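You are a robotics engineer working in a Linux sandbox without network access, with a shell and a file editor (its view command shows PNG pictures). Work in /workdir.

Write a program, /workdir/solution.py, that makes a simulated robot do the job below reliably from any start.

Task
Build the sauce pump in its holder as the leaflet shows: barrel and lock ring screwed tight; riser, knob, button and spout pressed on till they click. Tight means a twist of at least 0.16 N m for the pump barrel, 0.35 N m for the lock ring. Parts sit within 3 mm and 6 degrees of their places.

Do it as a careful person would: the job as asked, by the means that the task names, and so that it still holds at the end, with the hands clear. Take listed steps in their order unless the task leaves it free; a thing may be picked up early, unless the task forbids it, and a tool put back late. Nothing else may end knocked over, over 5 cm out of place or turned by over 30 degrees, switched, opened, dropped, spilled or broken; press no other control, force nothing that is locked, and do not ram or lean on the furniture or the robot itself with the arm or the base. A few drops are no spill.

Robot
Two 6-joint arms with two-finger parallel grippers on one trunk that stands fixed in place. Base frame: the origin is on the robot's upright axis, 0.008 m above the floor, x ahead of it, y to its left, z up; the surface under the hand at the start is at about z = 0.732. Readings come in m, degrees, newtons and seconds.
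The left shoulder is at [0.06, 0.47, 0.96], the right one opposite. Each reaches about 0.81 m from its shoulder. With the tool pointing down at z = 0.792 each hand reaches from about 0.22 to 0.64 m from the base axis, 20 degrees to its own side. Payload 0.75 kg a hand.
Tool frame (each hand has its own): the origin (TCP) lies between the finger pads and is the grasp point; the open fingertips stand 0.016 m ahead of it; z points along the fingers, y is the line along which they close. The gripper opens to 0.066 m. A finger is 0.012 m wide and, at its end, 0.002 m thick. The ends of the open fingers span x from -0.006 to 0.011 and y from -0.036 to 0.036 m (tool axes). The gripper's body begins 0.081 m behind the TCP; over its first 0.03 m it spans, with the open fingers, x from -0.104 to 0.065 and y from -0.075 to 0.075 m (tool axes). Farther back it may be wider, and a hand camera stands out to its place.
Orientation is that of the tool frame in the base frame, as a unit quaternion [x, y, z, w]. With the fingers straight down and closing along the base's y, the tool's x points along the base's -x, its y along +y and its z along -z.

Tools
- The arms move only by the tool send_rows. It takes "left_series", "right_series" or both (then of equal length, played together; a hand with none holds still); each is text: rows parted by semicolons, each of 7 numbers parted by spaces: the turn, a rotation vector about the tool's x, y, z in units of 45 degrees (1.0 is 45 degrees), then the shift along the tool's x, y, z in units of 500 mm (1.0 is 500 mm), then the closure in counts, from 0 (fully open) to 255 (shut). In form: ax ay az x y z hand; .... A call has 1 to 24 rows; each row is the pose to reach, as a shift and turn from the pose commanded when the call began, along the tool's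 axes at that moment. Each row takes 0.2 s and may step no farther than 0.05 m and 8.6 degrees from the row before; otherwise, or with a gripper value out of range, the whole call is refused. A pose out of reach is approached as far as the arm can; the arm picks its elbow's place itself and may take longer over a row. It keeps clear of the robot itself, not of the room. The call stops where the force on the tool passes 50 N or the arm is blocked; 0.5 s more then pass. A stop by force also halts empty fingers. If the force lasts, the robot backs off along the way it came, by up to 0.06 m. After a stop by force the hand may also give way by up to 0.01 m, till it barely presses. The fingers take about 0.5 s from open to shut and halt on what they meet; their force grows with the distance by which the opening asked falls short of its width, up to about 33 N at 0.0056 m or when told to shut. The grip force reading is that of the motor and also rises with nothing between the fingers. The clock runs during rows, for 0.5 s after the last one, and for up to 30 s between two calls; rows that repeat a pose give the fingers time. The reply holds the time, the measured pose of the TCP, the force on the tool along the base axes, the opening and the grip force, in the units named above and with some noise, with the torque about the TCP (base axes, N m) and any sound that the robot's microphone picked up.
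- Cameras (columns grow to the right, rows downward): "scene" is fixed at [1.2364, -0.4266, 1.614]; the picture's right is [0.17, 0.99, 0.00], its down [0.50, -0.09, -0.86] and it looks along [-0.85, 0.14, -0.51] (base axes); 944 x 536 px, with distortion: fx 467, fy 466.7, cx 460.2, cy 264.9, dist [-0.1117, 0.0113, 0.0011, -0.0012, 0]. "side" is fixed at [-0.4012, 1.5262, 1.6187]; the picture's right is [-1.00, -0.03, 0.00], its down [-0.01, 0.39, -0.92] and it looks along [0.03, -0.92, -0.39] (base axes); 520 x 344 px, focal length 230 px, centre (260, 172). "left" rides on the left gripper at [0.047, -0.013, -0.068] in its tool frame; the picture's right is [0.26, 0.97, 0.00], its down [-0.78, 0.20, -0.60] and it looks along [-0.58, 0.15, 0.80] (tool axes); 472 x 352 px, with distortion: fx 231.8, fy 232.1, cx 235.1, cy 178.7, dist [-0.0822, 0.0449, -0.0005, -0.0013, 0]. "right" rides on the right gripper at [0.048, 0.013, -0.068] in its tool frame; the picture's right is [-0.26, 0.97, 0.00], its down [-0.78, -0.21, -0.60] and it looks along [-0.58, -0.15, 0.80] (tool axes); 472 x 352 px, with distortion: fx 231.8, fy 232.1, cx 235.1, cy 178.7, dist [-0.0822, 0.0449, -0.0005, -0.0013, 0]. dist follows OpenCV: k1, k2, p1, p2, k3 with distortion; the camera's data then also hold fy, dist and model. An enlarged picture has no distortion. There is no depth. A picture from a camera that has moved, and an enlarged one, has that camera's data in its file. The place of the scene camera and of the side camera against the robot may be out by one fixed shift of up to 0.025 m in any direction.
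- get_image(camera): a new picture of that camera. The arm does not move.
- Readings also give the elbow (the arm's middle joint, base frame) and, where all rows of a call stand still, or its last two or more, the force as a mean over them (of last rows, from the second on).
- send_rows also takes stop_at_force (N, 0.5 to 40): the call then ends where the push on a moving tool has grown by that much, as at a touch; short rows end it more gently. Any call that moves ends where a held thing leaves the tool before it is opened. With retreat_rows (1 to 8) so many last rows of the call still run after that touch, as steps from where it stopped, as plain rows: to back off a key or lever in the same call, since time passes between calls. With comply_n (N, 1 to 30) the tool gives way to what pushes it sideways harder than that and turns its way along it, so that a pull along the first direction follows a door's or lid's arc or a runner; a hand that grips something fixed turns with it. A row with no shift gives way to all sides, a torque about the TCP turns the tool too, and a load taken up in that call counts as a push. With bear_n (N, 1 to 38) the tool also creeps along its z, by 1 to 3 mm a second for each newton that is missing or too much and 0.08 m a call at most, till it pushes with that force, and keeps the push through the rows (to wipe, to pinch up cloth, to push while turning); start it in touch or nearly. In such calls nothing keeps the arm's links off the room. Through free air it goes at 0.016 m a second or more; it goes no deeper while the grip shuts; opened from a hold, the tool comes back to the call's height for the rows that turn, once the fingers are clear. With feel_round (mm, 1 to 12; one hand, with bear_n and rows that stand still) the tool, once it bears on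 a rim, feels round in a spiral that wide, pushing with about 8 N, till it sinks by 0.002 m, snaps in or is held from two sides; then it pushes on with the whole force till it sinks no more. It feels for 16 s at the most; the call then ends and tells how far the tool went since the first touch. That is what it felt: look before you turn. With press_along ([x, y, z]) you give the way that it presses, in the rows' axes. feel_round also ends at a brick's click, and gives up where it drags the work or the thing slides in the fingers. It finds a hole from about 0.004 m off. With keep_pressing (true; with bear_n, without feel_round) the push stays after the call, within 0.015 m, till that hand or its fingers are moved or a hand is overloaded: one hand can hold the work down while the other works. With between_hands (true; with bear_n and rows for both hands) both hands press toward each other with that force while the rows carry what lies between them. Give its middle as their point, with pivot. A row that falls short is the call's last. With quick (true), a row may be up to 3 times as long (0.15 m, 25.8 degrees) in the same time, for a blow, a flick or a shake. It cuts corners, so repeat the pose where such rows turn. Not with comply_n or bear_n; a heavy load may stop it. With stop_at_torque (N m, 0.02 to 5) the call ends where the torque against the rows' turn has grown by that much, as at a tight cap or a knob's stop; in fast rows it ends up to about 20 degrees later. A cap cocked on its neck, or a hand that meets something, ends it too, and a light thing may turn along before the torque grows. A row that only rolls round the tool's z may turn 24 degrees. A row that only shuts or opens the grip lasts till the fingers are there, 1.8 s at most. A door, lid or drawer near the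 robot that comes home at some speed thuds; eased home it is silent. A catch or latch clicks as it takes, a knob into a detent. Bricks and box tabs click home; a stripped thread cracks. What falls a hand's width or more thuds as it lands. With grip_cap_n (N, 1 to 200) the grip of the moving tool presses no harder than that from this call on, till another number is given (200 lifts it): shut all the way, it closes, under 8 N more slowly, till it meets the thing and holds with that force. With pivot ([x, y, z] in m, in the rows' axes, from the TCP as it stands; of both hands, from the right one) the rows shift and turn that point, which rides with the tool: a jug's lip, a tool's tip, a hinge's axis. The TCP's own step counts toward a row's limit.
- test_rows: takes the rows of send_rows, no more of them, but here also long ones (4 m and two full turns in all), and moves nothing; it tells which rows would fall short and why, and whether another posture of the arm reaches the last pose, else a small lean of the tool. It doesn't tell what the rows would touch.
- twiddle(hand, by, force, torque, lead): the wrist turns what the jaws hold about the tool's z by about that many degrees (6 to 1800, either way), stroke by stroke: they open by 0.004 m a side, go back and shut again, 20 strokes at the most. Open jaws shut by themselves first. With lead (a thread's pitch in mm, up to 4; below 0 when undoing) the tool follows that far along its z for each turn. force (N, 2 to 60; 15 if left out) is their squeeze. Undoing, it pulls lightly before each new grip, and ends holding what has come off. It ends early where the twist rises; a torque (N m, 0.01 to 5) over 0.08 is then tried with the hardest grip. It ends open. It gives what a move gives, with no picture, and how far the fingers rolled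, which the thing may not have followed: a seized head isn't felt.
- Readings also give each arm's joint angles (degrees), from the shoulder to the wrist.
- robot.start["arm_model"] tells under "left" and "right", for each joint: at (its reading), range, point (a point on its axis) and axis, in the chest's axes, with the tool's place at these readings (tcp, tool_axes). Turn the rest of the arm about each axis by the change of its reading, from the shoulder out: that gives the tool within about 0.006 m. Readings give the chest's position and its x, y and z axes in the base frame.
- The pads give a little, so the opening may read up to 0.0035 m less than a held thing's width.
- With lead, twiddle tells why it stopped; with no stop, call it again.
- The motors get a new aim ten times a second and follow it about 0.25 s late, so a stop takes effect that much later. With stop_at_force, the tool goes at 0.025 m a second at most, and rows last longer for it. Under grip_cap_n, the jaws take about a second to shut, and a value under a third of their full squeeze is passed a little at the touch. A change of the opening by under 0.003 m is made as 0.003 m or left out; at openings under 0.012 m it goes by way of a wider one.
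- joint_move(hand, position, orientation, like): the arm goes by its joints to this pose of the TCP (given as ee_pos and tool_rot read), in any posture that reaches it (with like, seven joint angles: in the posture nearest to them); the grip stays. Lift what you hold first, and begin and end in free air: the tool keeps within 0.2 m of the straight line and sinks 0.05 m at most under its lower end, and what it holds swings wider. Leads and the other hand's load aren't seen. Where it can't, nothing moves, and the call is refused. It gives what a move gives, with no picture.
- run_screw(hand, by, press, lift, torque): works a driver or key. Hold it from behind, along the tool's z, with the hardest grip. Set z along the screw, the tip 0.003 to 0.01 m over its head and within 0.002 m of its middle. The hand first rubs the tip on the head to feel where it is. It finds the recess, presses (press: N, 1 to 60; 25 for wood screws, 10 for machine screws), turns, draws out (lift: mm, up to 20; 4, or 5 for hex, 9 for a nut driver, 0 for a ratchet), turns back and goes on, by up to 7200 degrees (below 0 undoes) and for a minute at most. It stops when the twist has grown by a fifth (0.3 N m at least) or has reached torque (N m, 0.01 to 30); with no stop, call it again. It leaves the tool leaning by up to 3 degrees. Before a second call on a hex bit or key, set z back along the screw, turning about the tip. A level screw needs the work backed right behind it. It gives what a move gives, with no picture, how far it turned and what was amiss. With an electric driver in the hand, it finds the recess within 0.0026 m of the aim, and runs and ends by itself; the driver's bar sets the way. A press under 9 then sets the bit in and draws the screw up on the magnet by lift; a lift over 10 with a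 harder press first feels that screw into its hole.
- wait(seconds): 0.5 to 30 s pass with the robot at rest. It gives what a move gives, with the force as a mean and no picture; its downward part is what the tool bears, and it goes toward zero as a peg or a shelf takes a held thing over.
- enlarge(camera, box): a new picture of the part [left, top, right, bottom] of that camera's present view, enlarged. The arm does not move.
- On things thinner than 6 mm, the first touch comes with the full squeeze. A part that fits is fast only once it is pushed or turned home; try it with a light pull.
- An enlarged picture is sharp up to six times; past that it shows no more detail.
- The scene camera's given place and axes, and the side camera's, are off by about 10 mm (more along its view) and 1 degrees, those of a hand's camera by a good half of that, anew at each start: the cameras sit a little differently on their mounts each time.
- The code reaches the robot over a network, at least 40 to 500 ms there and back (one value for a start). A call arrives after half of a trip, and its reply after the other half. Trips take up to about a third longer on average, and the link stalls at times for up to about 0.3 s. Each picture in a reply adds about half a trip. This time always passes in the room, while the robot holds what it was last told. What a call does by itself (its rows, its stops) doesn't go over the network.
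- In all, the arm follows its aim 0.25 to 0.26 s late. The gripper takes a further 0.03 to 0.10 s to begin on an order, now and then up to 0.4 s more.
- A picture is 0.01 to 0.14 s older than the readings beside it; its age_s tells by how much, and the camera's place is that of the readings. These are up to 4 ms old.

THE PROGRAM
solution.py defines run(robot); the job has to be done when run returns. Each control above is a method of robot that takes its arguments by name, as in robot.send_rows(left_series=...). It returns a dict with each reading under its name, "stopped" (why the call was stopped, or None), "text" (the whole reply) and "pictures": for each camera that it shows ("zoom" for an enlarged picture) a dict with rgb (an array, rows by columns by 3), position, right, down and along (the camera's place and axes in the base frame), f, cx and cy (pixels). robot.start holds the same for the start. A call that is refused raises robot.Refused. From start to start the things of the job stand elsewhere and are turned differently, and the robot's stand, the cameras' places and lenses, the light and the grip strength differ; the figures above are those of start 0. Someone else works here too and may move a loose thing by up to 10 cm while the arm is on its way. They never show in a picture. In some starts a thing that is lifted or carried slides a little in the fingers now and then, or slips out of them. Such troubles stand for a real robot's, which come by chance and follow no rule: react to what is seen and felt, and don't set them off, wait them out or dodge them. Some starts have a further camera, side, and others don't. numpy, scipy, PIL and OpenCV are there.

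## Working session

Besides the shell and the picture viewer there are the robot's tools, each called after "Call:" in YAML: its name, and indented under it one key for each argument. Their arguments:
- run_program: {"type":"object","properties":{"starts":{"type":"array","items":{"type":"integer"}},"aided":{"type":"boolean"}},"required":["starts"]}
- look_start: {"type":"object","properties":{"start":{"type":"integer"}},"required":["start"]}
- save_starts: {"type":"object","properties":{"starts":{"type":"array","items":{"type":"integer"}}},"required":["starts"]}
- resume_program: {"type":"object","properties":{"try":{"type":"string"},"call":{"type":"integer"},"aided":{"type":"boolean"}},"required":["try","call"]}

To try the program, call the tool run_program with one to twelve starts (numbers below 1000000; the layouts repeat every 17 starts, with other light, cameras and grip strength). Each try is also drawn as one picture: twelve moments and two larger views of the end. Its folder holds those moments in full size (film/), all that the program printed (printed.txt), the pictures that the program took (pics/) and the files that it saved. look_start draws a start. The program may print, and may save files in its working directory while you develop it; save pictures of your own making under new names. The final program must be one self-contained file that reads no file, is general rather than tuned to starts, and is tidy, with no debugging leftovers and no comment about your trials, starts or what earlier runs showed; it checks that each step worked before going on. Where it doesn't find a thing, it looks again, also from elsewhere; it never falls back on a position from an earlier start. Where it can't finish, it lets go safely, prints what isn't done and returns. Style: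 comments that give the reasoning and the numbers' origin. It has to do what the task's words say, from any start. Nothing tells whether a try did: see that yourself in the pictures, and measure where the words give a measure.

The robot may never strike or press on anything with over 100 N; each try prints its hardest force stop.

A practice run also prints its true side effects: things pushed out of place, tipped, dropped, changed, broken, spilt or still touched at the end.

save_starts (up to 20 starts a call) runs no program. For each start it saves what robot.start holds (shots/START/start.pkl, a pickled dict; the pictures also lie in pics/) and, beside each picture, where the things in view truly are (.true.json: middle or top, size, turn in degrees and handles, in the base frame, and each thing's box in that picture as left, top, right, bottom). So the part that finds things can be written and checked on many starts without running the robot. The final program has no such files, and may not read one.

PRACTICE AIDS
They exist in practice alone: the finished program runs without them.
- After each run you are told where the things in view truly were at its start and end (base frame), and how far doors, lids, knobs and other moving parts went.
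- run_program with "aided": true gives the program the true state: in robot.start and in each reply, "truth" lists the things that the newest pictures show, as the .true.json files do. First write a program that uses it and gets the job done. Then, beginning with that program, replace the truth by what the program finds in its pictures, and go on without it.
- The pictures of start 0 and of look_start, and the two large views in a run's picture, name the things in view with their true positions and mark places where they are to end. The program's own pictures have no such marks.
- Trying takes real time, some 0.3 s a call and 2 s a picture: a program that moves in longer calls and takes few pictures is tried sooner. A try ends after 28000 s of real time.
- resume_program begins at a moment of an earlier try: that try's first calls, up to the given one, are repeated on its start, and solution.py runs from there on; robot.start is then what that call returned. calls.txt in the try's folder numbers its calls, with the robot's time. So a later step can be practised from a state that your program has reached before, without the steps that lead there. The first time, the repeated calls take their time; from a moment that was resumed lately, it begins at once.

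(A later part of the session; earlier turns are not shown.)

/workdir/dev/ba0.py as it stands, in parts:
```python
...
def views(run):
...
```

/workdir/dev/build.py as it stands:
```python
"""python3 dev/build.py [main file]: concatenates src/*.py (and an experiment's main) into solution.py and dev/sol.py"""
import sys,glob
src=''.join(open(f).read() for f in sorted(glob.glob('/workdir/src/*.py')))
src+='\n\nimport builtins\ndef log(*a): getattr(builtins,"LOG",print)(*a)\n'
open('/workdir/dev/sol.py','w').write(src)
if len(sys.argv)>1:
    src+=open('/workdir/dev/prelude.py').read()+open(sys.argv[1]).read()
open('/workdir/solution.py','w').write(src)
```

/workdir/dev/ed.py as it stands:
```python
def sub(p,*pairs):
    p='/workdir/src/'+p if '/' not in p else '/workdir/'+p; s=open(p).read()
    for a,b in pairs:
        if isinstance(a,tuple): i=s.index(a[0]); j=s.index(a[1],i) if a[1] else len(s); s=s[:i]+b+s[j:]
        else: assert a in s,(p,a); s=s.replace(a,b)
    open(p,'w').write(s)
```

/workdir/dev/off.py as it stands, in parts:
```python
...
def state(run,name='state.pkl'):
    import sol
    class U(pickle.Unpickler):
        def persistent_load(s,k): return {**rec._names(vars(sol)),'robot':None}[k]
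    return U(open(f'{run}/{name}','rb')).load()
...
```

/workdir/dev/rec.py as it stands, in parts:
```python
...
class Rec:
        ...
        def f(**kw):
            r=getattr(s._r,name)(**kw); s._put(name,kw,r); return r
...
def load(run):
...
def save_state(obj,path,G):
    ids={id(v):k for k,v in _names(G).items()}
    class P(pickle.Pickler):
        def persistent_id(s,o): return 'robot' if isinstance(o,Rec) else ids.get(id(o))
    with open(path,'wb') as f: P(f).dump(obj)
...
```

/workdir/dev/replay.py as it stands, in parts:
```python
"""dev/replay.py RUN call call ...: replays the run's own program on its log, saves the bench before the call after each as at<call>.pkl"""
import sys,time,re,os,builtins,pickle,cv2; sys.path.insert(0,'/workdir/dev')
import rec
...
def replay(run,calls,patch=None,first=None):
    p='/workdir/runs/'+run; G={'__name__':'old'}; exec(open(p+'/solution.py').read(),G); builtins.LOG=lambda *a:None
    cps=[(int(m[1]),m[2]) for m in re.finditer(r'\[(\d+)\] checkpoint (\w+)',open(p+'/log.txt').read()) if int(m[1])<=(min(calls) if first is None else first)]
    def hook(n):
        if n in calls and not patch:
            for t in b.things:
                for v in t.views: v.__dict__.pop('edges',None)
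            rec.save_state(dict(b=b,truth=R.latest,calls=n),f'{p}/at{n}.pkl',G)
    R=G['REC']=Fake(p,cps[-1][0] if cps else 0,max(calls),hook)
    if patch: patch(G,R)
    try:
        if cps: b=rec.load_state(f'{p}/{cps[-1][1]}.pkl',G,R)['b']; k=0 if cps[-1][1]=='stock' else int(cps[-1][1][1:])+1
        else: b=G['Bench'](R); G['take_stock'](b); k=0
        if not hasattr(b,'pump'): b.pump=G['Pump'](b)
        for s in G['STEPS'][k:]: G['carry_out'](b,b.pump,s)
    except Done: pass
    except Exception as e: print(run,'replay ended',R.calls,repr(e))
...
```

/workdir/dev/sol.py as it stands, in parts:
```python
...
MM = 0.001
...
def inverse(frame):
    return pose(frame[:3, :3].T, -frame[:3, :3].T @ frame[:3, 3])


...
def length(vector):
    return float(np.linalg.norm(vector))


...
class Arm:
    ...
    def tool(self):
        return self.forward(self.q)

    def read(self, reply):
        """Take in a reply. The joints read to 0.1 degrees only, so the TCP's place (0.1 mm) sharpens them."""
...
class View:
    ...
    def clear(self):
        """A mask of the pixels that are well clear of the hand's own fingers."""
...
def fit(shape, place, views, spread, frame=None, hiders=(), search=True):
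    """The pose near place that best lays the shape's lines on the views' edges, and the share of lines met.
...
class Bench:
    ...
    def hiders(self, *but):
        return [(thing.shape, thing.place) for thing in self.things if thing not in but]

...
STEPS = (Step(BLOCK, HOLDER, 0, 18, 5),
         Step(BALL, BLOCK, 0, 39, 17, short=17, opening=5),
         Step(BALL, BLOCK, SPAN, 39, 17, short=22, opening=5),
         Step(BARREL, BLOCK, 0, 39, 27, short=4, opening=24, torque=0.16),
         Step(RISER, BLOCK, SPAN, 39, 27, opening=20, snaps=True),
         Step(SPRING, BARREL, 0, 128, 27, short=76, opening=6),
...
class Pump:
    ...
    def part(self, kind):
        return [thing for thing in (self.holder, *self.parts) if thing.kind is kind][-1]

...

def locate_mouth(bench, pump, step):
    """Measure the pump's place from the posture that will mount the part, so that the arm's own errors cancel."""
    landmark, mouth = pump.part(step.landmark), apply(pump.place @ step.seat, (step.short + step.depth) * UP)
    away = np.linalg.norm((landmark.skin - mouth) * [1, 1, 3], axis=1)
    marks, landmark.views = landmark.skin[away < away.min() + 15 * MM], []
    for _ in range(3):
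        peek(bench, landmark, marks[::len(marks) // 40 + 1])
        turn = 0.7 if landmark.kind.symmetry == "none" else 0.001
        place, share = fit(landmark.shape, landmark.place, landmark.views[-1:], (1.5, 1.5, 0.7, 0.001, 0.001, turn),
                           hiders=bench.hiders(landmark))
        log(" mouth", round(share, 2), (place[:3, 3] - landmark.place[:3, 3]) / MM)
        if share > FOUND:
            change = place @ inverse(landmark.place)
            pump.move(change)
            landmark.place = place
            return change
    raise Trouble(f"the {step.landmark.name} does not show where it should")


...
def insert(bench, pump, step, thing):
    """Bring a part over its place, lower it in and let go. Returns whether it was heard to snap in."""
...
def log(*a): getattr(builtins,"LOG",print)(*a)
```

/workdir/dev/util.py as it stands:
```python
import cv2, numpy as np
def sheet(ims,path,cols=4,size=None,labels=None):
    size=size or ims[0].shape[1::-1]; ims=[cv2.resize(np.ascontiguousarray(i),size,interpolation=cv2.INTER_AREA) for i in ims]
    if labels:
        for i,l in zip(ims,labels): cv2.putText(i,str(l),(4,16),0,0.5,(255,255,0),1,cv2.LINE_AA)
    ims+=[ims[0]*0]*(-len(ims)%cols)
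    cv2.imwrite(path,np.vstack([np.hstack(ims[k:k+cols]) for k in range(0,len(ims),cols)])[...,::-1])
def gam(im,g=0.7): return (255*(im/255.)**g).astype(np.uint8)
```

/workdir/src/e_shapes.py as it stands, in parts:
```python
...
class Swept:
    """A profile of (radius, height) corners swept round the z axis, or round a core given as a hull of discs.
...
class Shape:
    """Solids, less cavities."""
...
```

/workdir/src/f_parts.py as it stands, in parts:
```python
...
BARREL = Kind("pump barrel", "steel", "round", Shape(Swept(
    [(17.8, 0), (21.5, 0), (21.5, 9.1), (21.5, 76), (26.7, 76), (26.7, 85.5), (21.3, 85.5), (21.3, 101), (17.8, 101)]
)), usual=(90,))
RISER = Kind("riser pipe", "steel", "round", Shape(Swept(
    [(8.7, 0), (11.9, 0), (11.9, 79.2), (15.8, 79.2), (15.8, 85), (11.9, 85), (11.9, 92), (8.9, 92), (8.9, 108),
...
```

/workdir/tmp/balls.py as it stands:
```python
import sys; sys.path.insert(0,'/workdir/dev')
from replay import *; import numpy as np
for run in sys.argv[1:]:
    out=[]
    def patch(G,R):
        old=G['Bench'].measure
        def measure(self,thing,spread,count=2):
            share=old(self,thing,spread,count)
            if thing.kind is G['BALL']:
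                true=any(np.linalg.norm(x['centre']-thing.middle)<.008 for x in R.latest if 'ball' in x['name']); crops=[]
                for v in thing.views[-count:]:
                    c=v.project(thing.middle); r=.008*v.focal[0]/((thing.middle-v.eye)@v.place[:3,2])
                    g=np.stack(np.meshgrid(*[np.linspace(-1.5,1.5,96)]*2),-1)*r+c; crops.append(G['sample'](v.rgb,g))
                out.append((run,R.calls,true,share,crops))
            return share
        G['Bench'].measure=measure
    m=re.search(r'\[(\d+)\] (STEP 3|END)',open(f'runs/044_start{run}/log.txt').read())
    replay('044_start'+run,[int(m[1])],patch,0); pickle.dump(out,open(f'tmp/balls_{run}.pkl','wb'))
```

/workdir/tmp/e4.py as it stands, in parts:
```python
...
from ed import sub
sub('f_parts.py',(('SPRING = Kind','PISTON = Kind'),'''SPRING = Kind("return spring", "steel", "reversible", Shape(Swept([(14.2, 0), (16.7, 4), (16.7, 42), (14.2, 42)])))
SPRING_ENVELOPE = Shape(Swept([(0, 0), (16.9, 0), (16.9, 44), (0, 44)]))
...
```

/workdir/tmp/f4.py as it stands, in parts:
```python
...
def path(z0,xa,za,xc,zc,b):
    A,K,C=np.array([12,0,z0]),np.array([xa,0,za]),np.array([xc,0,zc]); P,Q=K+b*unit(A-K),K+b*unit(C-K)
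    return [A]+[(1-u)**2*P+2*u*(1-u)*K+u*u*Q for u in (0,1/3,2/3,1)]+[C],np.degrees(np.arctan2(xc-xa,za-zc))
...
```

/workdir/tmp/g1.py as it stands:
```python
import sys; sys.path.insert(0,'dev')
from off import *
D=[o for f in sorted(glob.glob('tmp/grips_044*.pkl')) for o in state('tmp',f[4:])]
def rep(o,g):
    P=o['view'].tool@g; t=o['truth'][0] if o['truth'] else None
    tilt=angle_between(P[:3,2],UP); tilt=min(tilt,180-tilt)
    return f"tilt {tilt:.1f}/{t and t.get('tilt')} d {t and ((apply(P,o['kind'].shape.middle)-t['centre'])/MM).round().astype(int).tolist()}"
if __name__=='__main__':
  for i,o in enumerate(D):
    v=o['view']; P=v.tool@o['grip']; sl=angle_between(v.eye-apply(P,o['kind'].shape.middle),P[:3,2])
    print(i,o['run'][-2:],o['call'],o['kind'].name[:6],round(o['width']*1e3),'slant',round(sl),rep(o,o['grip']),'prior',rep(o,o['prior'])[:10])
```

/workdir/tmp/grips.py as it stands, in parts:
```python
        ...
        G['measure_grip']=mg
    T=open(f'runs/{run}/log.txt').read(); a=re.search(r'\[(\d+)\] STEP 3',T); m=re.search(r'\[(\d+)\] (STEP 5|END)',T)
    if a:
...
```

View /workdir/tmp/a.png

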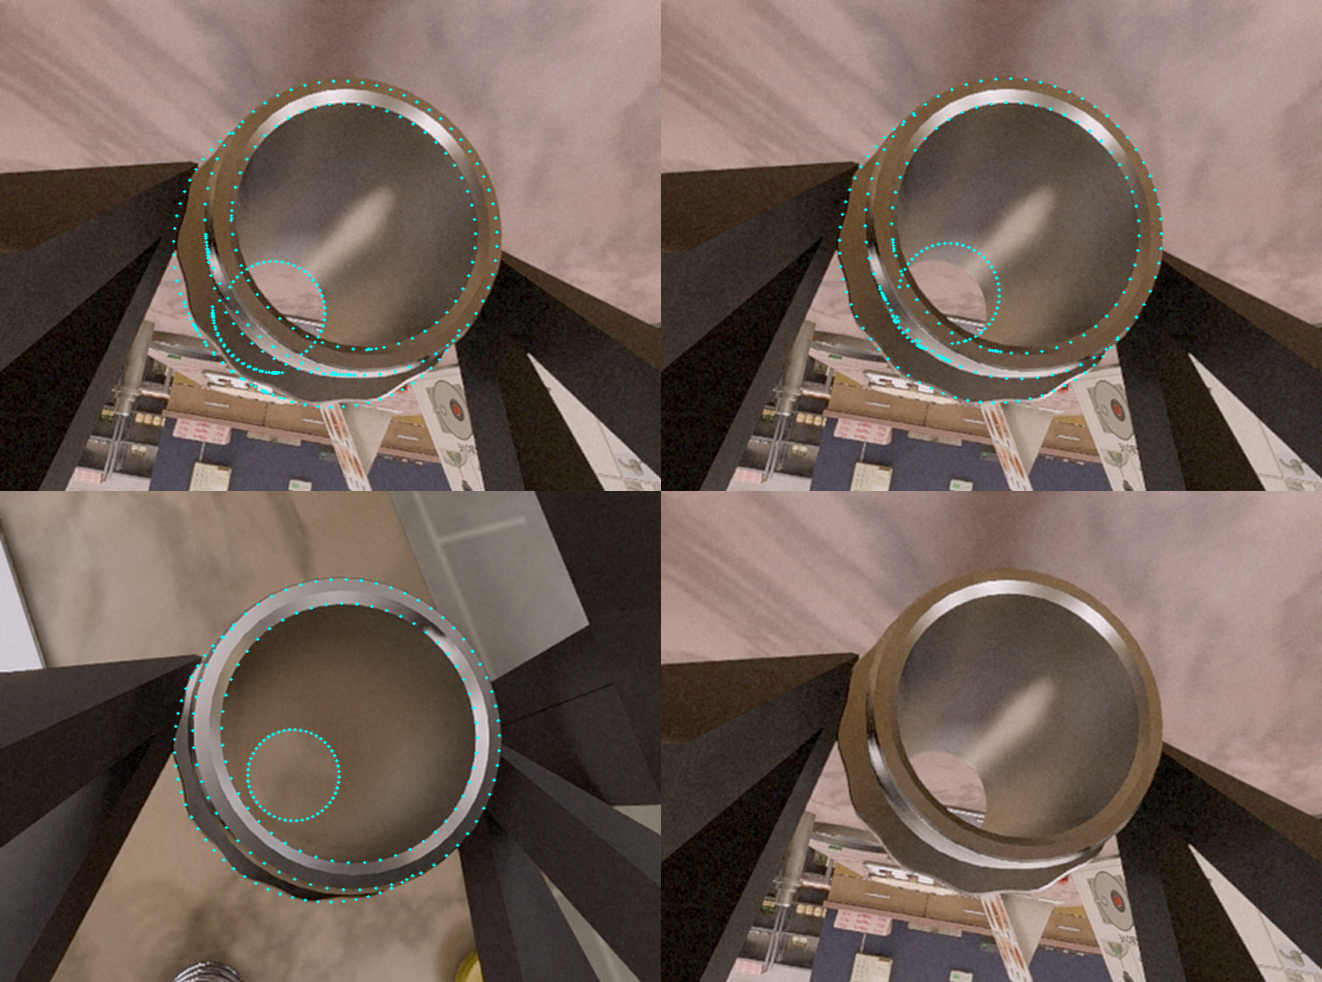

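```bash
cd /workdir && sed -n 20,88p src/e_shapes.py; sed -n 132,180p src/e_shapes.py
```

```text
class Swept:
    """A profile of (radius, height) corners swept round the z axis, or round a core given as a hull of discs.

    The profile runs outward, up and inward; one that begins and ends at radius 0 fills its core.
    """
    CELL = 0.2 * MM

    def __init__(self, profile, core=((0, 0, 0),), at=(0, 0, 0), rotation=np.eye(3)):
        self.corners = np.array(profile, float) * MM
        self.frame = pose(rotation, np.array(at) * MM)
        self.core, self.normals = outline(*core)
        self.round = len(core) == 1
        self.solid = self.corners[0, 0] == 0
        closed = self.corners.copy()
        if self.solid:
            closed = np.vstack([[-1, closed[0, 1]], closed, [-1, closed[-1, 1]]])
        self.low, self.high = self.corners.min(0) - 5 * MM, self.corners.max(0) + 5 * MM
        grid = np.stack(np.meshgrid(*[np.arange(a, b + self.CELL, self.CELL) for a, b in zip(self.low, self.high)],
                                    indexing="ij"), -1)
        nearest, crossings = np.inf, 0
        for a, b in zip(closed, np.roll(closed, -1, axis=0)):
            offset = grid - a
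            share = np.clip(offset @ unit(b - a) / max(length(b - a), 1e-9), 0, 1)
            nearest = np.minimum(nearest, np.linalg.norm(offset - share[..., None] * (b - a), axis=-1))
            left = offset[..., 1] * (b - a)[0] > offset[..., 0] * (b - a)[1]
            crossings += ((a[1] > grid[..., 1]) != (b[1] > grid[..., 1])) & (left == (b[1] > a[1]))
        self.field = np.where(crossings % 2, -nearest, nearest)
        self.points = apply(self.frame, np.vstack([self.ring(r, z, 2 * MM)[0] for r, z in self.corners]))

    def depth(self, points):
        local = (points - self.frame[:3, 3]) @ self.frame[:3, :3]
        if self.round:
            radius = np.hypot(local[..., 0], local[..., 1])
        else:
            normals = self.normals[::20]
            radius = (local[..., :2] @ normals.T - (self.core[::20] * normals).sum(1)).max(-1)
        r, z = np.clip(radius, self.low[0], self.high[0]), np.clip(local[..., 2], self.low[1], self.high[1])
        near = self.field[((r - self.low[0]) / self.CELL + 0.5).astype(int),
                          ((z - self.low[1]) / self.CELL + 0.5).astype(int)]
        return near + np.hypot(np.maximum(radius - r, 0 if self.solid else r - radius), local[..., 2] - z)

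    def ring(self, radius, height, step):
        """Evenly spaced points, with tangents, on the line that one corner of the profile draws."""
        path = self.core + max(radius, 0.01 * MM) * self.normals
        path = np.vstack([path, path[:1]])
        run = np.r_[0, np.cumsum(np.linalg.norm(np.diff(path, axis=0), axis=1))]
        count = int(run[-1] / step) + 1
        marks = (np.arange(count) + 0.5) * run[-1] / count
        turn = np.interp(marks, run, np.linspace(0, 2 * np.pi, len(run)))
        return (np.c_[np.interp(marks, run, path[:, 0]), np.interp(marks, run, path[:, 1]), np.full(count, height)],
                np.c_[-np.sin(turn), np.cos(turn), np.zeros(count)])

    def lines(self, eye, step):
        """Points and tangents of the corners' rings, and of the outlines where the faces turn away from the eye."""
        eye = (eye - self.frame[:3, 3]) @ self.frame[:3, :3]
        found = [self.ring(r, z, step) for r, z in self.corners if r > 0]
        out = ((eye[:2] - self.core) * self.normals).sum(1)
        for a, b in zip(self.corners, np.roll(self.corners, -1, axis=0)):
            if abs(b[1] - a[1]) < 0.5 * step or a[0] == b[0] == 0:
                continue
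            facing = (b[1] - a[1]) * (out - a[0]) - (b[0] - a[0]) * (eye[2] - a[1]) > 0
            count = int(length(b - a) / step) + 1
            for k in np.nonzero(facing != np.roll(facing, 1))[0]:
                start, end = (np.r_[self.core[k] + r * self.normals[k], z] for r, z in (a, b))
                found.append((start + np.outer((np.arange(count) + 0.5) / count, end - start),
                              np.tile(unit(end - start), (count, 1))))
        points, tangents = (np.vstack(column) for column in zip(*found))
        return apply(self.frame, points), tangents @ self.frame[:3, :3].T

class Shape:
    """Solids, less cavities."""

    def __init__(self, *solids, cavities=()):
        self.solids, self.cavities = solids, cavities
        self.points = np.vstack([solid.points for solid in solids])
        self.middle = (self.points.min(0) + self.points.max(0)) / 2
        self.radius = np.linalg.norm(self.points - self.middle, axis=1).max()

    def depth(self, points):
        inner = np.min([solid.depth(points) for solid in self.solids], axis=0)
        return np.max([inner] + [-cavity.depth(points) for cavity in self.cavities], axis=0)

    @cached_property
    def skin(self):
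        """Points spread over the surface, a few millimetres apart: random ones are slid onto it."""
        spacing, chance = max(3 * MM, self.radius / 18), np.random.default_rng(0)
        points = chance.uniform(self.points.min(0) - 3 * MM, self.points.max(0) + 3 * MM, (12000, 3))
        for _ in range(3):
            slope = np.stack([self.depth(points + step) - self.depth(points - step) for step in 0.5 * MM * np.eye(3)], -1)
            points -= unit(slope) * self.depth(points)[:, None]
        points = np.vstack([self.points, points])
        points = points[np.abs(self.depth(points)) < 0.3 * MM]
        return points[np.unique(np.round(points / spacing), axis=0, return_index=True)[1]]

    def lines(self, eye, step):
        found = [piece.lines(eye, step) for piece in (*self.solids, *self.cavities)]
        points, tangents = (np.vstack(column) for column in zip(*found))
        keep = np.abs(self.depth(points)) < 0.25 * MM
        return points[keep], tangents[keep]

    def hides(self, points, eye):
        """Whether the shape stands between these points and the eye, found by stepping along each sight line."""
        ways = unit(eye - points)
        nearest = ((self.middle - points) * ways).sum(1)
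        half = self.radius ** 2 - ((points + nearest[:, None] * ways - self.middle) ** 2).sum(1)
        half = np.sqrt(np.maximum(half, 0))
        gone = np.maximum(nearest - half, 0.8 * MM)
        end = np.minimum(nearest + half, np.linalg.norm(eye - points, axis=1))
        hidden, going = np.zeros(len(points), bool), np.nonzero(gone < end)[0]
        for count in range(40):
            if not len(going):
                break
            depth = self.depth(points[going] + gone[going, None] * ways[going])
            hidden[going] = depth < -0.2 * MM
            gone[going] += np.maximum(depth, (0.6 + 0.05 * count) * MM)
            going = going[~hidden[going] & (gone[going] < end[going])]
        return hidden
```

```bash
cd /workdir && export OMP_NUM_THREADS=1 && cp -r src tmp/src_044 && sed -i 's/for count in range(40):/for count in range(60):/' src/e_shapes.py && python3 dev/build.py >/dev/null; cat > tmp/g3.py <<'E'
import sys; sys.path.insert(0,'tmp')
from g1 import *
def make(ri,rc,dc,ro,rk,zk,top): return Shape(Swept([(ri,0),(21.5,0),(21.5,9.1),(21.5,76),(rk,76),(rk,zk),(ro,zk),(ro,top),(rc,top),(ri,top-dc)]))
p=dict(ri=17.8,rc=19.2,dc=1.4,ro=21.3,rk=26.7,zk=85.5,top=101)
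I=[6,7,9,13,24,26,27,46,47,0,37,53,59]
def ev(p,show=False):
    sh=make(**p); S=[]
    for i in I:
        o=D[i]; v=o['view']; P,s=fit(sh,v.tool@o.get('best',o['prior']),[v],(1.2, 0.8, 1.2, 1.5, 2.5, 1.5),v.tool,search=show); S.append(s)
        if show: o['best']=inverse(v.tool)@P; print(i,round(s,2),rep(o,o['best']).split(' d')[0],end=' | ')
    return np.mean(S)
print(ev(p,True))
for rng in (.5,.25):
    for k in ('rc','dc','ri','ro','rk','zk'):
        xs=p[k]+rng*np.arange(-2,3); s=[ev({**p,k:x}) for x in xs]; p[k]=round(float(xs[np.argmax(s)]),2)
    print(p); print(ev(p,True))
E
time python3 tmp/g3.py
```

```text
6 0.45 tilt 85.5/86 | 7 0.51 tilt 4.7/5 | 9 0.46 tilt 7.1/8 | 13 0.5 tilt 4.9/5 | 24 0.52 tilt 84.9/85 | 26 0.49 tilt 0.1/0 | 27 0.47 tilt 0.5/0 | 46 0.51 tilt 85.4/86 | 47 0.48 tilt 0.2/1 | 0 0.38 tilt 85.5/86 | 37 0.37 tilt 0.8/2 | 53 0.46 tilt 1.5/1 | 59 0.38 tilt 0.7/1 | 0.4593444187899682
{'ri': 17.8, 'rc': 19.2, 'dc': 0.9, 'ro': 21.3, 'rk': 26.7, 'zk': 84.5, 'top': 101}
6 0.48 tilt 85.5/86 | 7 0.55 tilt 4.8/5 | 9 0.53 tilt 7.3/8 | 13 0.55 tilt 4.9/5 | 24 0.58 tilt 85.0/85 | 26 0.57 tilt 0.1/0 | 27 0.52 tilt 0.2/0 | 46 0.54 tilt 85.4/86 | 47 0.51 tilt 0.1/1 | 0 0.4 tilt 85.0/86 | 37 0.34 tilt 0.8/2 | 53 0.5 tilt 1.4/1 | 59 0.4 tilt 0.7/1 | 0.4969232533801841
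{'ri': 18.05, 'rc': 19.2, 'dc': 0.9, 'ro': 21.05, 'rk': 26.45, 'zk': 84.5, 'top': 101}
6 0.47 tilt 85.8/86 | 7 0.6 tilt 4.9/5 | 9 0.57 tilt 7.4/8 | 13 0.57 tilt 5.0/5 | 24 0.57 tilt 84.9/85 | 26 0.62 tilt 0.1/0 | 27 0.51 tilt 0.7/0 | 46 0.61 tilt 85.7/86 | 47 0.6 tilt 0.1/1 | 0 0.43 tilt 85.0/86 | 37 0.37 tilt 1.0/2 | 53 0.51 tilt 1.2/1 | 59 0.5 tilt 1.6/1 | 0.5315644537327169
real	0m13.774s
user	0m13.321s
sys	0m0.102s
```

```bash
cd /workdir && export OMP_NUM_THREADS=1 && python3 - <<'E'
import sys; sys.path.insert(0,'dev')
from ed import sub
sub('f_parts.py',(("    [(17.8, 0), (21.5, 0), (21.5, 9.1), (21.5, 76), (26.7, 76)",")), usual=(90,))\nRISER"),
"""    [(18, 0), (21.5, 0), (21.5, 9.1), (21.5, 76), (26.6, 76), (26.6, 84.7), (21.1, 84.7), (21.1, 101), (19.2, 101),
     (18, 100)]"""))
E
cat dev/ed.py; grep -n -A4 '^BARREL' src/f_parts.py; while pgrep -f balls.py >/dev/null; do sleep 5; [ $SECONDS -gt 500 ] && break; done; ls -la tmp/balls_*
```

```text
def sub(p,*pairs):
    p='/workdir/src/'+p if '/' not in p else '/workdir/'+p; s=open(p).read()
    for a,b in pairs:
        if isinstance(a,tuple): i=s.index(a[0]); j=s.index(a[1],i) if a[1] else len(s); s=s[:i]+b+s[j:]
        else: assert a in s,(p,a); s=s.replace(a,b)
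    open(p,'w').write(s)
108:BARREL = Kind("pump barrel", "steel", "round", Shape(Swept(
109-    [(18, 0), (21.5, 0), (21.5, 9.1), (21.5, 76), (26.6, 76), (26.6, 84.7), (21.1, 84.7), (21.1, 101), (19.2, 101),
110-     (18, 100)])), usual=(90,))
111-RISER = Kind("riser pipe", "steel", "round", Shape(Swept(
112-    [(8.7, 0), (11.9, 0), (11.9, 79.2), (15.8, 79.2), (15.8, 85), (11.9, 85), (11.9, 92), (8.9, 92), (8.9, 108),
-rw-r--r-- 1 agent agent 2659343 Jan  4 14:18 tmp/balls_40.pkl
-rw-r--r-- 1 agent agent  498689 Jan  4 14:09 tmp/balls_41.pkl
-rw-r--r-- 1 agent agent  166307 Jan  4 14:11 tmp/balls_42.pkl
-rw-r--r-- 1 agent agent  166307 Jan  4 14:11 tmp/balls_43.pkl
-rw-r--r-- 1 agent agent  110954 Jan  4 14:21 tmp/balls_44.pkl
-rw-r--r-- 1 agent agent  277107 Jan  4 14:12 tmp/balls_45.pkl
-rw-r--r-- 1 agent agent 1828314 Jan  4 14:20 tmp/balls_46.pkl
-rw-r--r-- 1 agent agent  443336 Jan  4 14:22 tmp/balls_47.pkl
-rw-r--r-- 1 agent agent  387898 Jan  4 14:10 tmp/balls_48.pkl
-rw-r--r-- 1 agent agent  277107 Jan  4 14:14 tmp/balls_53.pkl
-rw-r--r-- 1 agent agent  277107 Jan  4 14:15 tmp/balls_55.pkl
```

```bash
cd /workdir && export OMP_NUM_THREADS=1 && cat > tmp/mouth.py <<'E'
import sys; sys.path.insert(0,'/workdir/dev')
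from replay import *; import numpy as np, copy
for run in sys.argv[1:]:
    out=[]; GG=[]
    def patch(G,R):
        old=G['locate_mouth']; old2=G['let_go']; old3=G['sink']; GG.append(G); G['print']=lambda *a:None
        def lm(b,pump,step):
            L=pump.part(step.landmark); prior=L.place; hid=b.hiders(L,b.held); c=old(b,pump,step); v=L.views[-1]; v.__dict__.pop('edges',None)
            out.append(dict(run=run,call=R.calls,step=G['STEPS'].index(step),kind=L.kind,prior=prior,place=L.place,view=v,hiders=[(t.kind,t.place) for t in b.things if t is not L],pump=pump.place,arm=b.working.name,rests=[])); return c
        def sk(b,place,lowest):
            h=old3(b,place,lowest)
            if out and b.held.kind is G['STEPS'][out[-1]['step']].kind and R.calls<out[-1]['call']+40: out[-1]['rests'].append(h)
            return h
        G['locate_mouth']=lm; G['sink']=sk
    T=open(f'runs/{run}/log.txt').read(); cp={m[2]:int(m[1]) for m in re.finditer(r'\[(\d+)\] checkpoint (\w+)',T)}; end=int(re.search(r'\[(\d+)\] END',T)[1])
    replay(run,[cp['s0']],patch,cp['stock']); n=len(out); a=list(out); G0=GG[-1]; rec.save_state(a,f'tmp/mouth_{run}a.pkl',G0); out.clear()
    replay(run,[min(end,600) if run[-2:] in('41','43') else end],patch,cp['s2']); rec.save_state(out,f'tmp/mouth_{run}b.pkl',GG[-1])
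E
time timeout 570 python3 tmp/mouth.py 044_start{41,44,45,46,47,48,53,55} 2>&1 | tail; ls tmp/mouth_*; pgrep -f balls.py
```

```text
tmp/mouth_044_start41a.pkl
tmp/mouth_044_start41b.pkl
tmp/mouth_044_start44a.pkl
tmp/mouth_044_start44b.pkl
tmp/mouth_044_start45a.pkl
tmp/mouth_044_start45b.pkl
tmp/mouth_044_start46a.pkl
tmp/mouth_044_start46b.pkl
tmp/mouth_044_start47a.pkl
tmp/mouth_044_start47b.pkl
tmp/mouth_044_start48a.pkl
tmp/mouth_044_start48b.pkl
tmp/mouth_044_start53a.pkl
tmp/mouth_044_start53b.pkl
tmp/mouth_044_start55a.pkl
real	9m30.020s
user	9m23.970s
sys	0m0.943s
```

```bash
cd /workdir && export OMP_NUM_THREADS=1 && python3 dev/build.py >/dev/null; cat > tmp/m1.py <<'E'
import sys; sys.path.insert(0,'dev')
from off import *
D=[o for f in sorted(glob.glob('tmp/mouth_044*.pkl')) for o in state('tmp',f[4:])]
last=None
for o in D:
    if not o['rests']: continue
    k=o['kind']; turn=0.7 if k.symmetry=='none' else .001
    P,s=fit(k.shape,o['prior'],[o['view']],(1.5,1.5,2.5,.001,.001,turn),hiders=[(a.shape,b) for a,b in o['hiders']])
    dz=(P-o['place'])[2,3]/MM; h=o['rests'][-1]/MM
    if o['run']!=last: print('\n'+o['run'][-2:],end=': '); last=o['run']
    print(f"{STEPS[o['step']].kind.name.split()[-1][:4]}{o['arm'][0].upper()} {h:.1f}>{h-dz:.1f}({length((P-o['place'])[:2,3])/MM:.1f})",end=' ')
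E
python3 tmp/m1.py
cat > tmp/bv.py <<'E'
import pickle,glob,numpy as np,cv2
D=[x for f in sorted(glob.glob('tmp/balls_*.pkl')) for x in pickle.load(open(f,'rb'))]
T=[(x,c) for x in D if x[2] for c in x[4]]; F=[(x,c) for x in D if not x[2] and x[3]>.3 for c in x[4]]
if __name__=='__main__':
  print('\n',len(T),len(F))
  def sh(L,n):
    L=L[::max(1,len(L)//n)][:n]; ims=[cv2.putText(np.ascontiguousarray(c[...,::-1]),f'{x[0]} {x[3]:.2f}',(0,10),0,.35,(0,255,255)) for x,c in L]; ims+=[ims[0]*0]*(-len(ims)%14)
    return np.vstack([np.hstack(ims[i:i+14]) for i in range(0,len(ims),14)])
  cv2.imwrite('tmp/a.png',np.vstack([sh(T,56),np.full((8,96*14,3),255,np.uint8),sh(F,56)]))
E
python3 tmp/bv.py
```

```text
41: blocL 3.2>0.4(2.1) barrL 5.5>-0.5(0.2) 
44: blocR -0.2>1.0(0.7) barrR -1.0>-1.0(0.0) pipeR 12.4>12.4(0.0) pipeR 2.1>2.4(0.1) spriR 0.1>-0.2(0.1) pistR -0.6>-1.1(0.1) guidR 0.5>0.4(0.2) lidR 6.3>5.9(0.2) ringL 0.0>0.0(0.0) ringR -0.6>-0.7(0.0) ringR -0.5>-0.6(0.0) knobR 1.0>1.2(0.0) buttR -0.1>-0.2(0.0) spouR 1.5>1.6(0.1) 
45: blocR 0.2>0.5(0.1) barrR -0.4>-0.5(0.0) pipeR 0.9>0.8(0.0) spriR -1.3>-1.3(0.4) pistR -1.0>-1.3(0.2) guidR 1.0>0.5(0.1) lidR -0.7>-1.1(0.3) ringR 1.0>1.0(0.0) ringR -0.2>-0.3(0.0) ringR -0.8>-0.8(0.0) knobR 1.0>1.0(0.0) buttR 0.7>0.7(0.0) spouR 1.2>1.3(0.0) 
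46: blocL 0.4>0.5(0.1) barrL -0.2>-0.2(0.0) pipeL 1.8>1.9(0.1) spriL -0.9>-1.0(0.2) pistL 0.5>0.0(0.1) guidL 0.7>0.6(0.5) lidR -0.9>-0.9(0.0) ringL 0.6>0.6(0.0) ringR 0.1>-0.0(0.0) ringR 0.1>0.1(0.0) knobR 1.4>1.3(0.0) buttR 1.1>1.2(0.0) spouR 1.6>1.6(0.0) 
47: blocL 0.6>0.8(0.1) barrL 0.0>0.2(0.1) pipeR 13.5>13.2(0.2) pipeR 2.5>2.4(0.0) spriL -2.3>-2.7(0.1) pistL 0.5>-0.0(0.1) guidL 0.6>0.3(0.3) lidR -1.0>-0.9(0.0) ringR 0.2>-0.1(0.2) ringR 0.0>-0.0(0.0) ringR -0.4>-0.4(0.0) knobR 1.0>1.1(0.1) buttR 1.0>1.0(0.0) spouR 0.1>0.2(0.0) 
48: blocL 0.7>0.7(0.0) barrL -1.0>-1.0(0.0) pipeR 2.0>2.3(0.0) spriL -1.7>-2.0(0.3) pistL -0.5>-0.6(0.2) guidL 0.4>0.1(0.1) lidL 1.7>1.6(0.0) ringL 0.3>-0.1(0.0) ringL 1.0>0.8(0.1) ringL -1.1>-1.2(0.1) knobL 0.8>0.9(0.1) buttL 0.9>0.8(0.0) spouR 1.6>1.9(0.4) 
53: blocL -0.2>-0.0(0.1) barrL -1.1>-0.9(0.0) pipeR 1.8>1.6(0.1) spriL -3.6>-3.2(0.4) pistL -0.6>-0.9(0.2) guidL 0.9>0.3(0.1) lidL -1.3>-1.7(0.3) ringL 0.5>0.4(0.0) ringL -0.7>-0.7(0.0) ringL -0.4>-0.5(0.0) knobR 1.4>1.2(0.2) buttL -0.2>-0.1(0.0) spouR 2.1>1.7(0.1) 
55: blocL 0.5>0.6(0.1) 
 91 101
```

View /workdir/tmp/a.png

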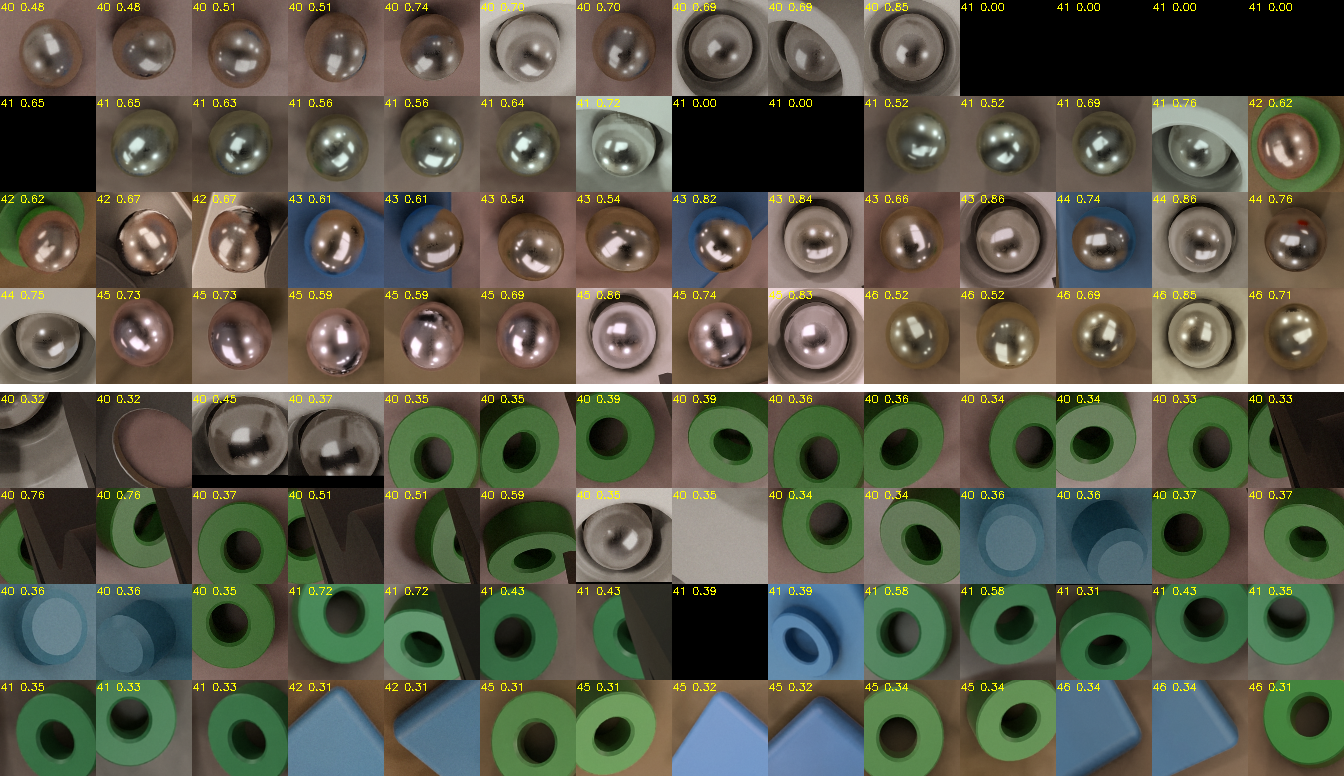

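```bash
cd /workdir && export OMP_NUM_THREADS=1 && cat > tmp/bw.py <<'E'
import sys; sys.path.insert(0,'tmp')
from bv import *
def glint(c):
    g=np.stack(np.meshgrid(*[np.linspace(-.7,.7,28)]*2),-1)*32+47.5
    p=np.log(cv2.remap(c,g.astype(np.float32),None,cv2.INTER_LINEAR).min(-1)+25.)
    return cv2.morphologyEx(p,cv2.MORPH_TOPHAT,np.ones((9,9))).max()
def glint2(c):
    g=np.stack(np.meshgrid(*[np.linspace(-.9,.9,36)]*2),-1)*32+47.5
    p=np.log(cv2.remap(c,g.astype(np.float32),None,cv2.INTER_LINEAR).min(-1)+25.)
    return np.min([cv2.morphologyEx(p,cv2.MORPH_TOPHAT,k.astype(np.uint8)) for k in(np.ones((1,13)),np.ones((13,1)),np.eye(9),np.eye(9)[::-1])],0).max()
for f in (glint,glint2):
    print(np.sort([f(c) for x,c in T if c.any()]).round(2)[:20]); print(sorted([(round(float(f(c)),2),x[0],x[1]) for x,c in F])[::-1][:14])
E
python3 tmp/bw.py
```

```text
[0.68 0.69 0.69 0.7  0.79 0.79 0.81 0.83 0.83 0.83 0.86 0.87 0.88 0.88
 0.88 0.89 0.91 0.91 0.92 0.92]
[(1.76, '48', 280), (1.46, '53', 113), (1.43, '55', 123), (1.43, '40', 561), (1.39, '45', 115), (1.38, '40', 220), (1.34, '46', 115), (1.33, '40', 505), (1.3, '46', 309), (1.26, '47', 118), (1.24, '45', 107), (1.23, '55', 123), (1.22, '55', 119), (1.22, '46', 175)]
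[0.46 0.53 0.54 0.58 0.61 0.66 0.67 0.67 0.68 0.68 0.69 0.69 0.7  0.7
 0.7  0.7  0.71 0.72 0.72 0.72]
[(1.22, '48', 280), (0.92, '40', 220), (0.8, '47', 220), (0.75, '45', 107), (0.68, '40', 237), (0.67, '40', 235), (0.62, '40', 557), (0.55, '46', 315), (0.54, '46', 309), (0.53, '48', 280), (0.53, '40', 514), (0.53, '40', 509), (0.5, '48', 144), (0.45, '40', 360)]
```

```bash
cd /workdir && export OMP_NUM_THREADS=1 && sed -i 's/\.min(-1)+25/.max(-1)+25/' tmp/bw.py && cat >> tmp/bw.py <<'E'
L=sorted(F,key=lambda e:-glint(e[1]))[:14]
cv2.imwrite('tmp/a.png',np.hstack([cv2.putText(np.ascontiguousarray(c[...,::-1]),f'{x[0]} {glint(c):.2f} {glint2(c):.2f}',(0,10),0,.35,(0,255,255)) for x,c in L]))
E
python3 tmp/bw.py
```

```text
[0.52 0.53 0.54 0.56 0.57 0.61 0.65 0.67 0.67 0.68 0.69 0.69 0.7  0.71
 0.72 0.72 0.72 0.73 0.73 0.75]
[(1.66, '53', 113), (1.57, '41', 400), (1.52, '40', 561), (1.5, '46', 115), (1.47, '45', 115), (1.46, '55', 123), (1.41, '46', 175), (1.41, '40', 220), (1.38, '55', 123), (1.34, '46', 309), (1.34, '40', 364), (1.33, '47', 118), (1.31, '40', 587), (1.27, '46', 119)]
[0.37 0.42 0.42 0.43 0.47 0.49 0.5  0.5  0.5  0.5  0.51 0.52 0.53 0.54
 0.55 0.57 0.57 0.57 0.58 0.58]
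[(0.86, '45', 107), (0.8, '46', 315), (0.71, '40', 220), (0.64, '40', 237), (0.63, '40', 514), (0.6, '47', 220), (0.6, '40', 509), (0.54, '48', 280), (0.54, '40', 235), (0.52, '46', 199), (0.51, '40', 557), (0.47, '48', 280), (0.47, '46', 309), (0.43, '48', 144)]
```

View /workdir/tmp/a.png

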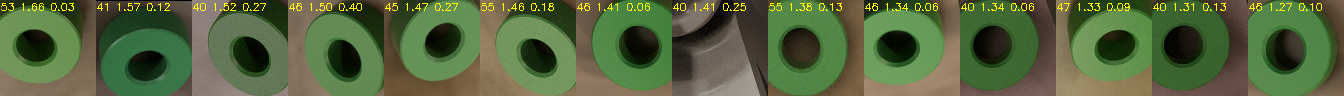

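```bash
cd /workdir && export OMP_NUM_THREADS=1 && cat > tmp/bw.py <<'E'
import sys; sys.path.insert(0,'tmp')
from bv import *
def glint(c,ch='min'):
    g=np.stack(np.meshgrid(*[np.linspace(-1.2,1.2,49)]*2),-1)
    p=np.log(getattr(cv2.remap(c,(g*32+47.5).astype(np.float32),None,cv2.INTER_LINEAR),ch)(-1)+25.)
    return np.min([cv2.morphologyEx(p,cv2.MORPH_TOPHAT,k.astype(np.uint8)) for k in(np.ones((1,13)),np.ones((13,1)),np.eye(9),np.eye(9)[::-1])],0)[np.hypot(*g.T)<.65].max()
for f in (glint,lambda c:glint(c,'mean')):
    print(np.sort([f(c) for x,c in T if c.any()]).round(2)[:12]); print(sorted([(round(float(f(c)),2),x[0],x[1]) for x,c in F])[::-1][:14])
L=sorted(F,key=lambda e:-f(e[1]))[:14]
cv2.imwrite('tmp/a.png',np.hstack([cv2.putText(np.ascontiguousarray(c[...,::-1]),f'{x[0]} {f(c):.2f}',(0,10),0,.35,(0,255,255)) for x,c in L]))
E
python3 tmp/bw.py
```

```text
[0.45 0.53 0.53 0.54 0.59 0.6  0.63 0.63 0.64 0.65 0.65 0.66]
[(0.8, '47', 220), (0.62, '40', 557), (0.51, '40', 237), (0.48, '40', 235), (0.39, '40', 509), (0.36, '46', 335), (0.3, '41', 340), (0.27, '46', 179), (0.26, '40', 220), (0.22, '40', 505), (0.19, '47', 118), (0.17, '48', 144), (0.17, '41', 397), (0.17, '41', 378)]
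[0.41 0.47 0.49 0.5  0.52 0.54 0.54 0.54 0.55 0.57 0.57 0.58]
[(0.7, '47', 220), (0.56, '40', 557), (0.47, '40', 509), (0.46, '40', 237), (0.43, '40', 235), (0.3, '46', 335), (0.23, '40', 220), (0.22, '46', 179), (0.2, '41', 340), (0.18, '48', 144), (0.16, '41', 397), (0.15, '48', 144), (0.15, '41', 378), (0.12, '48', 280)]
```

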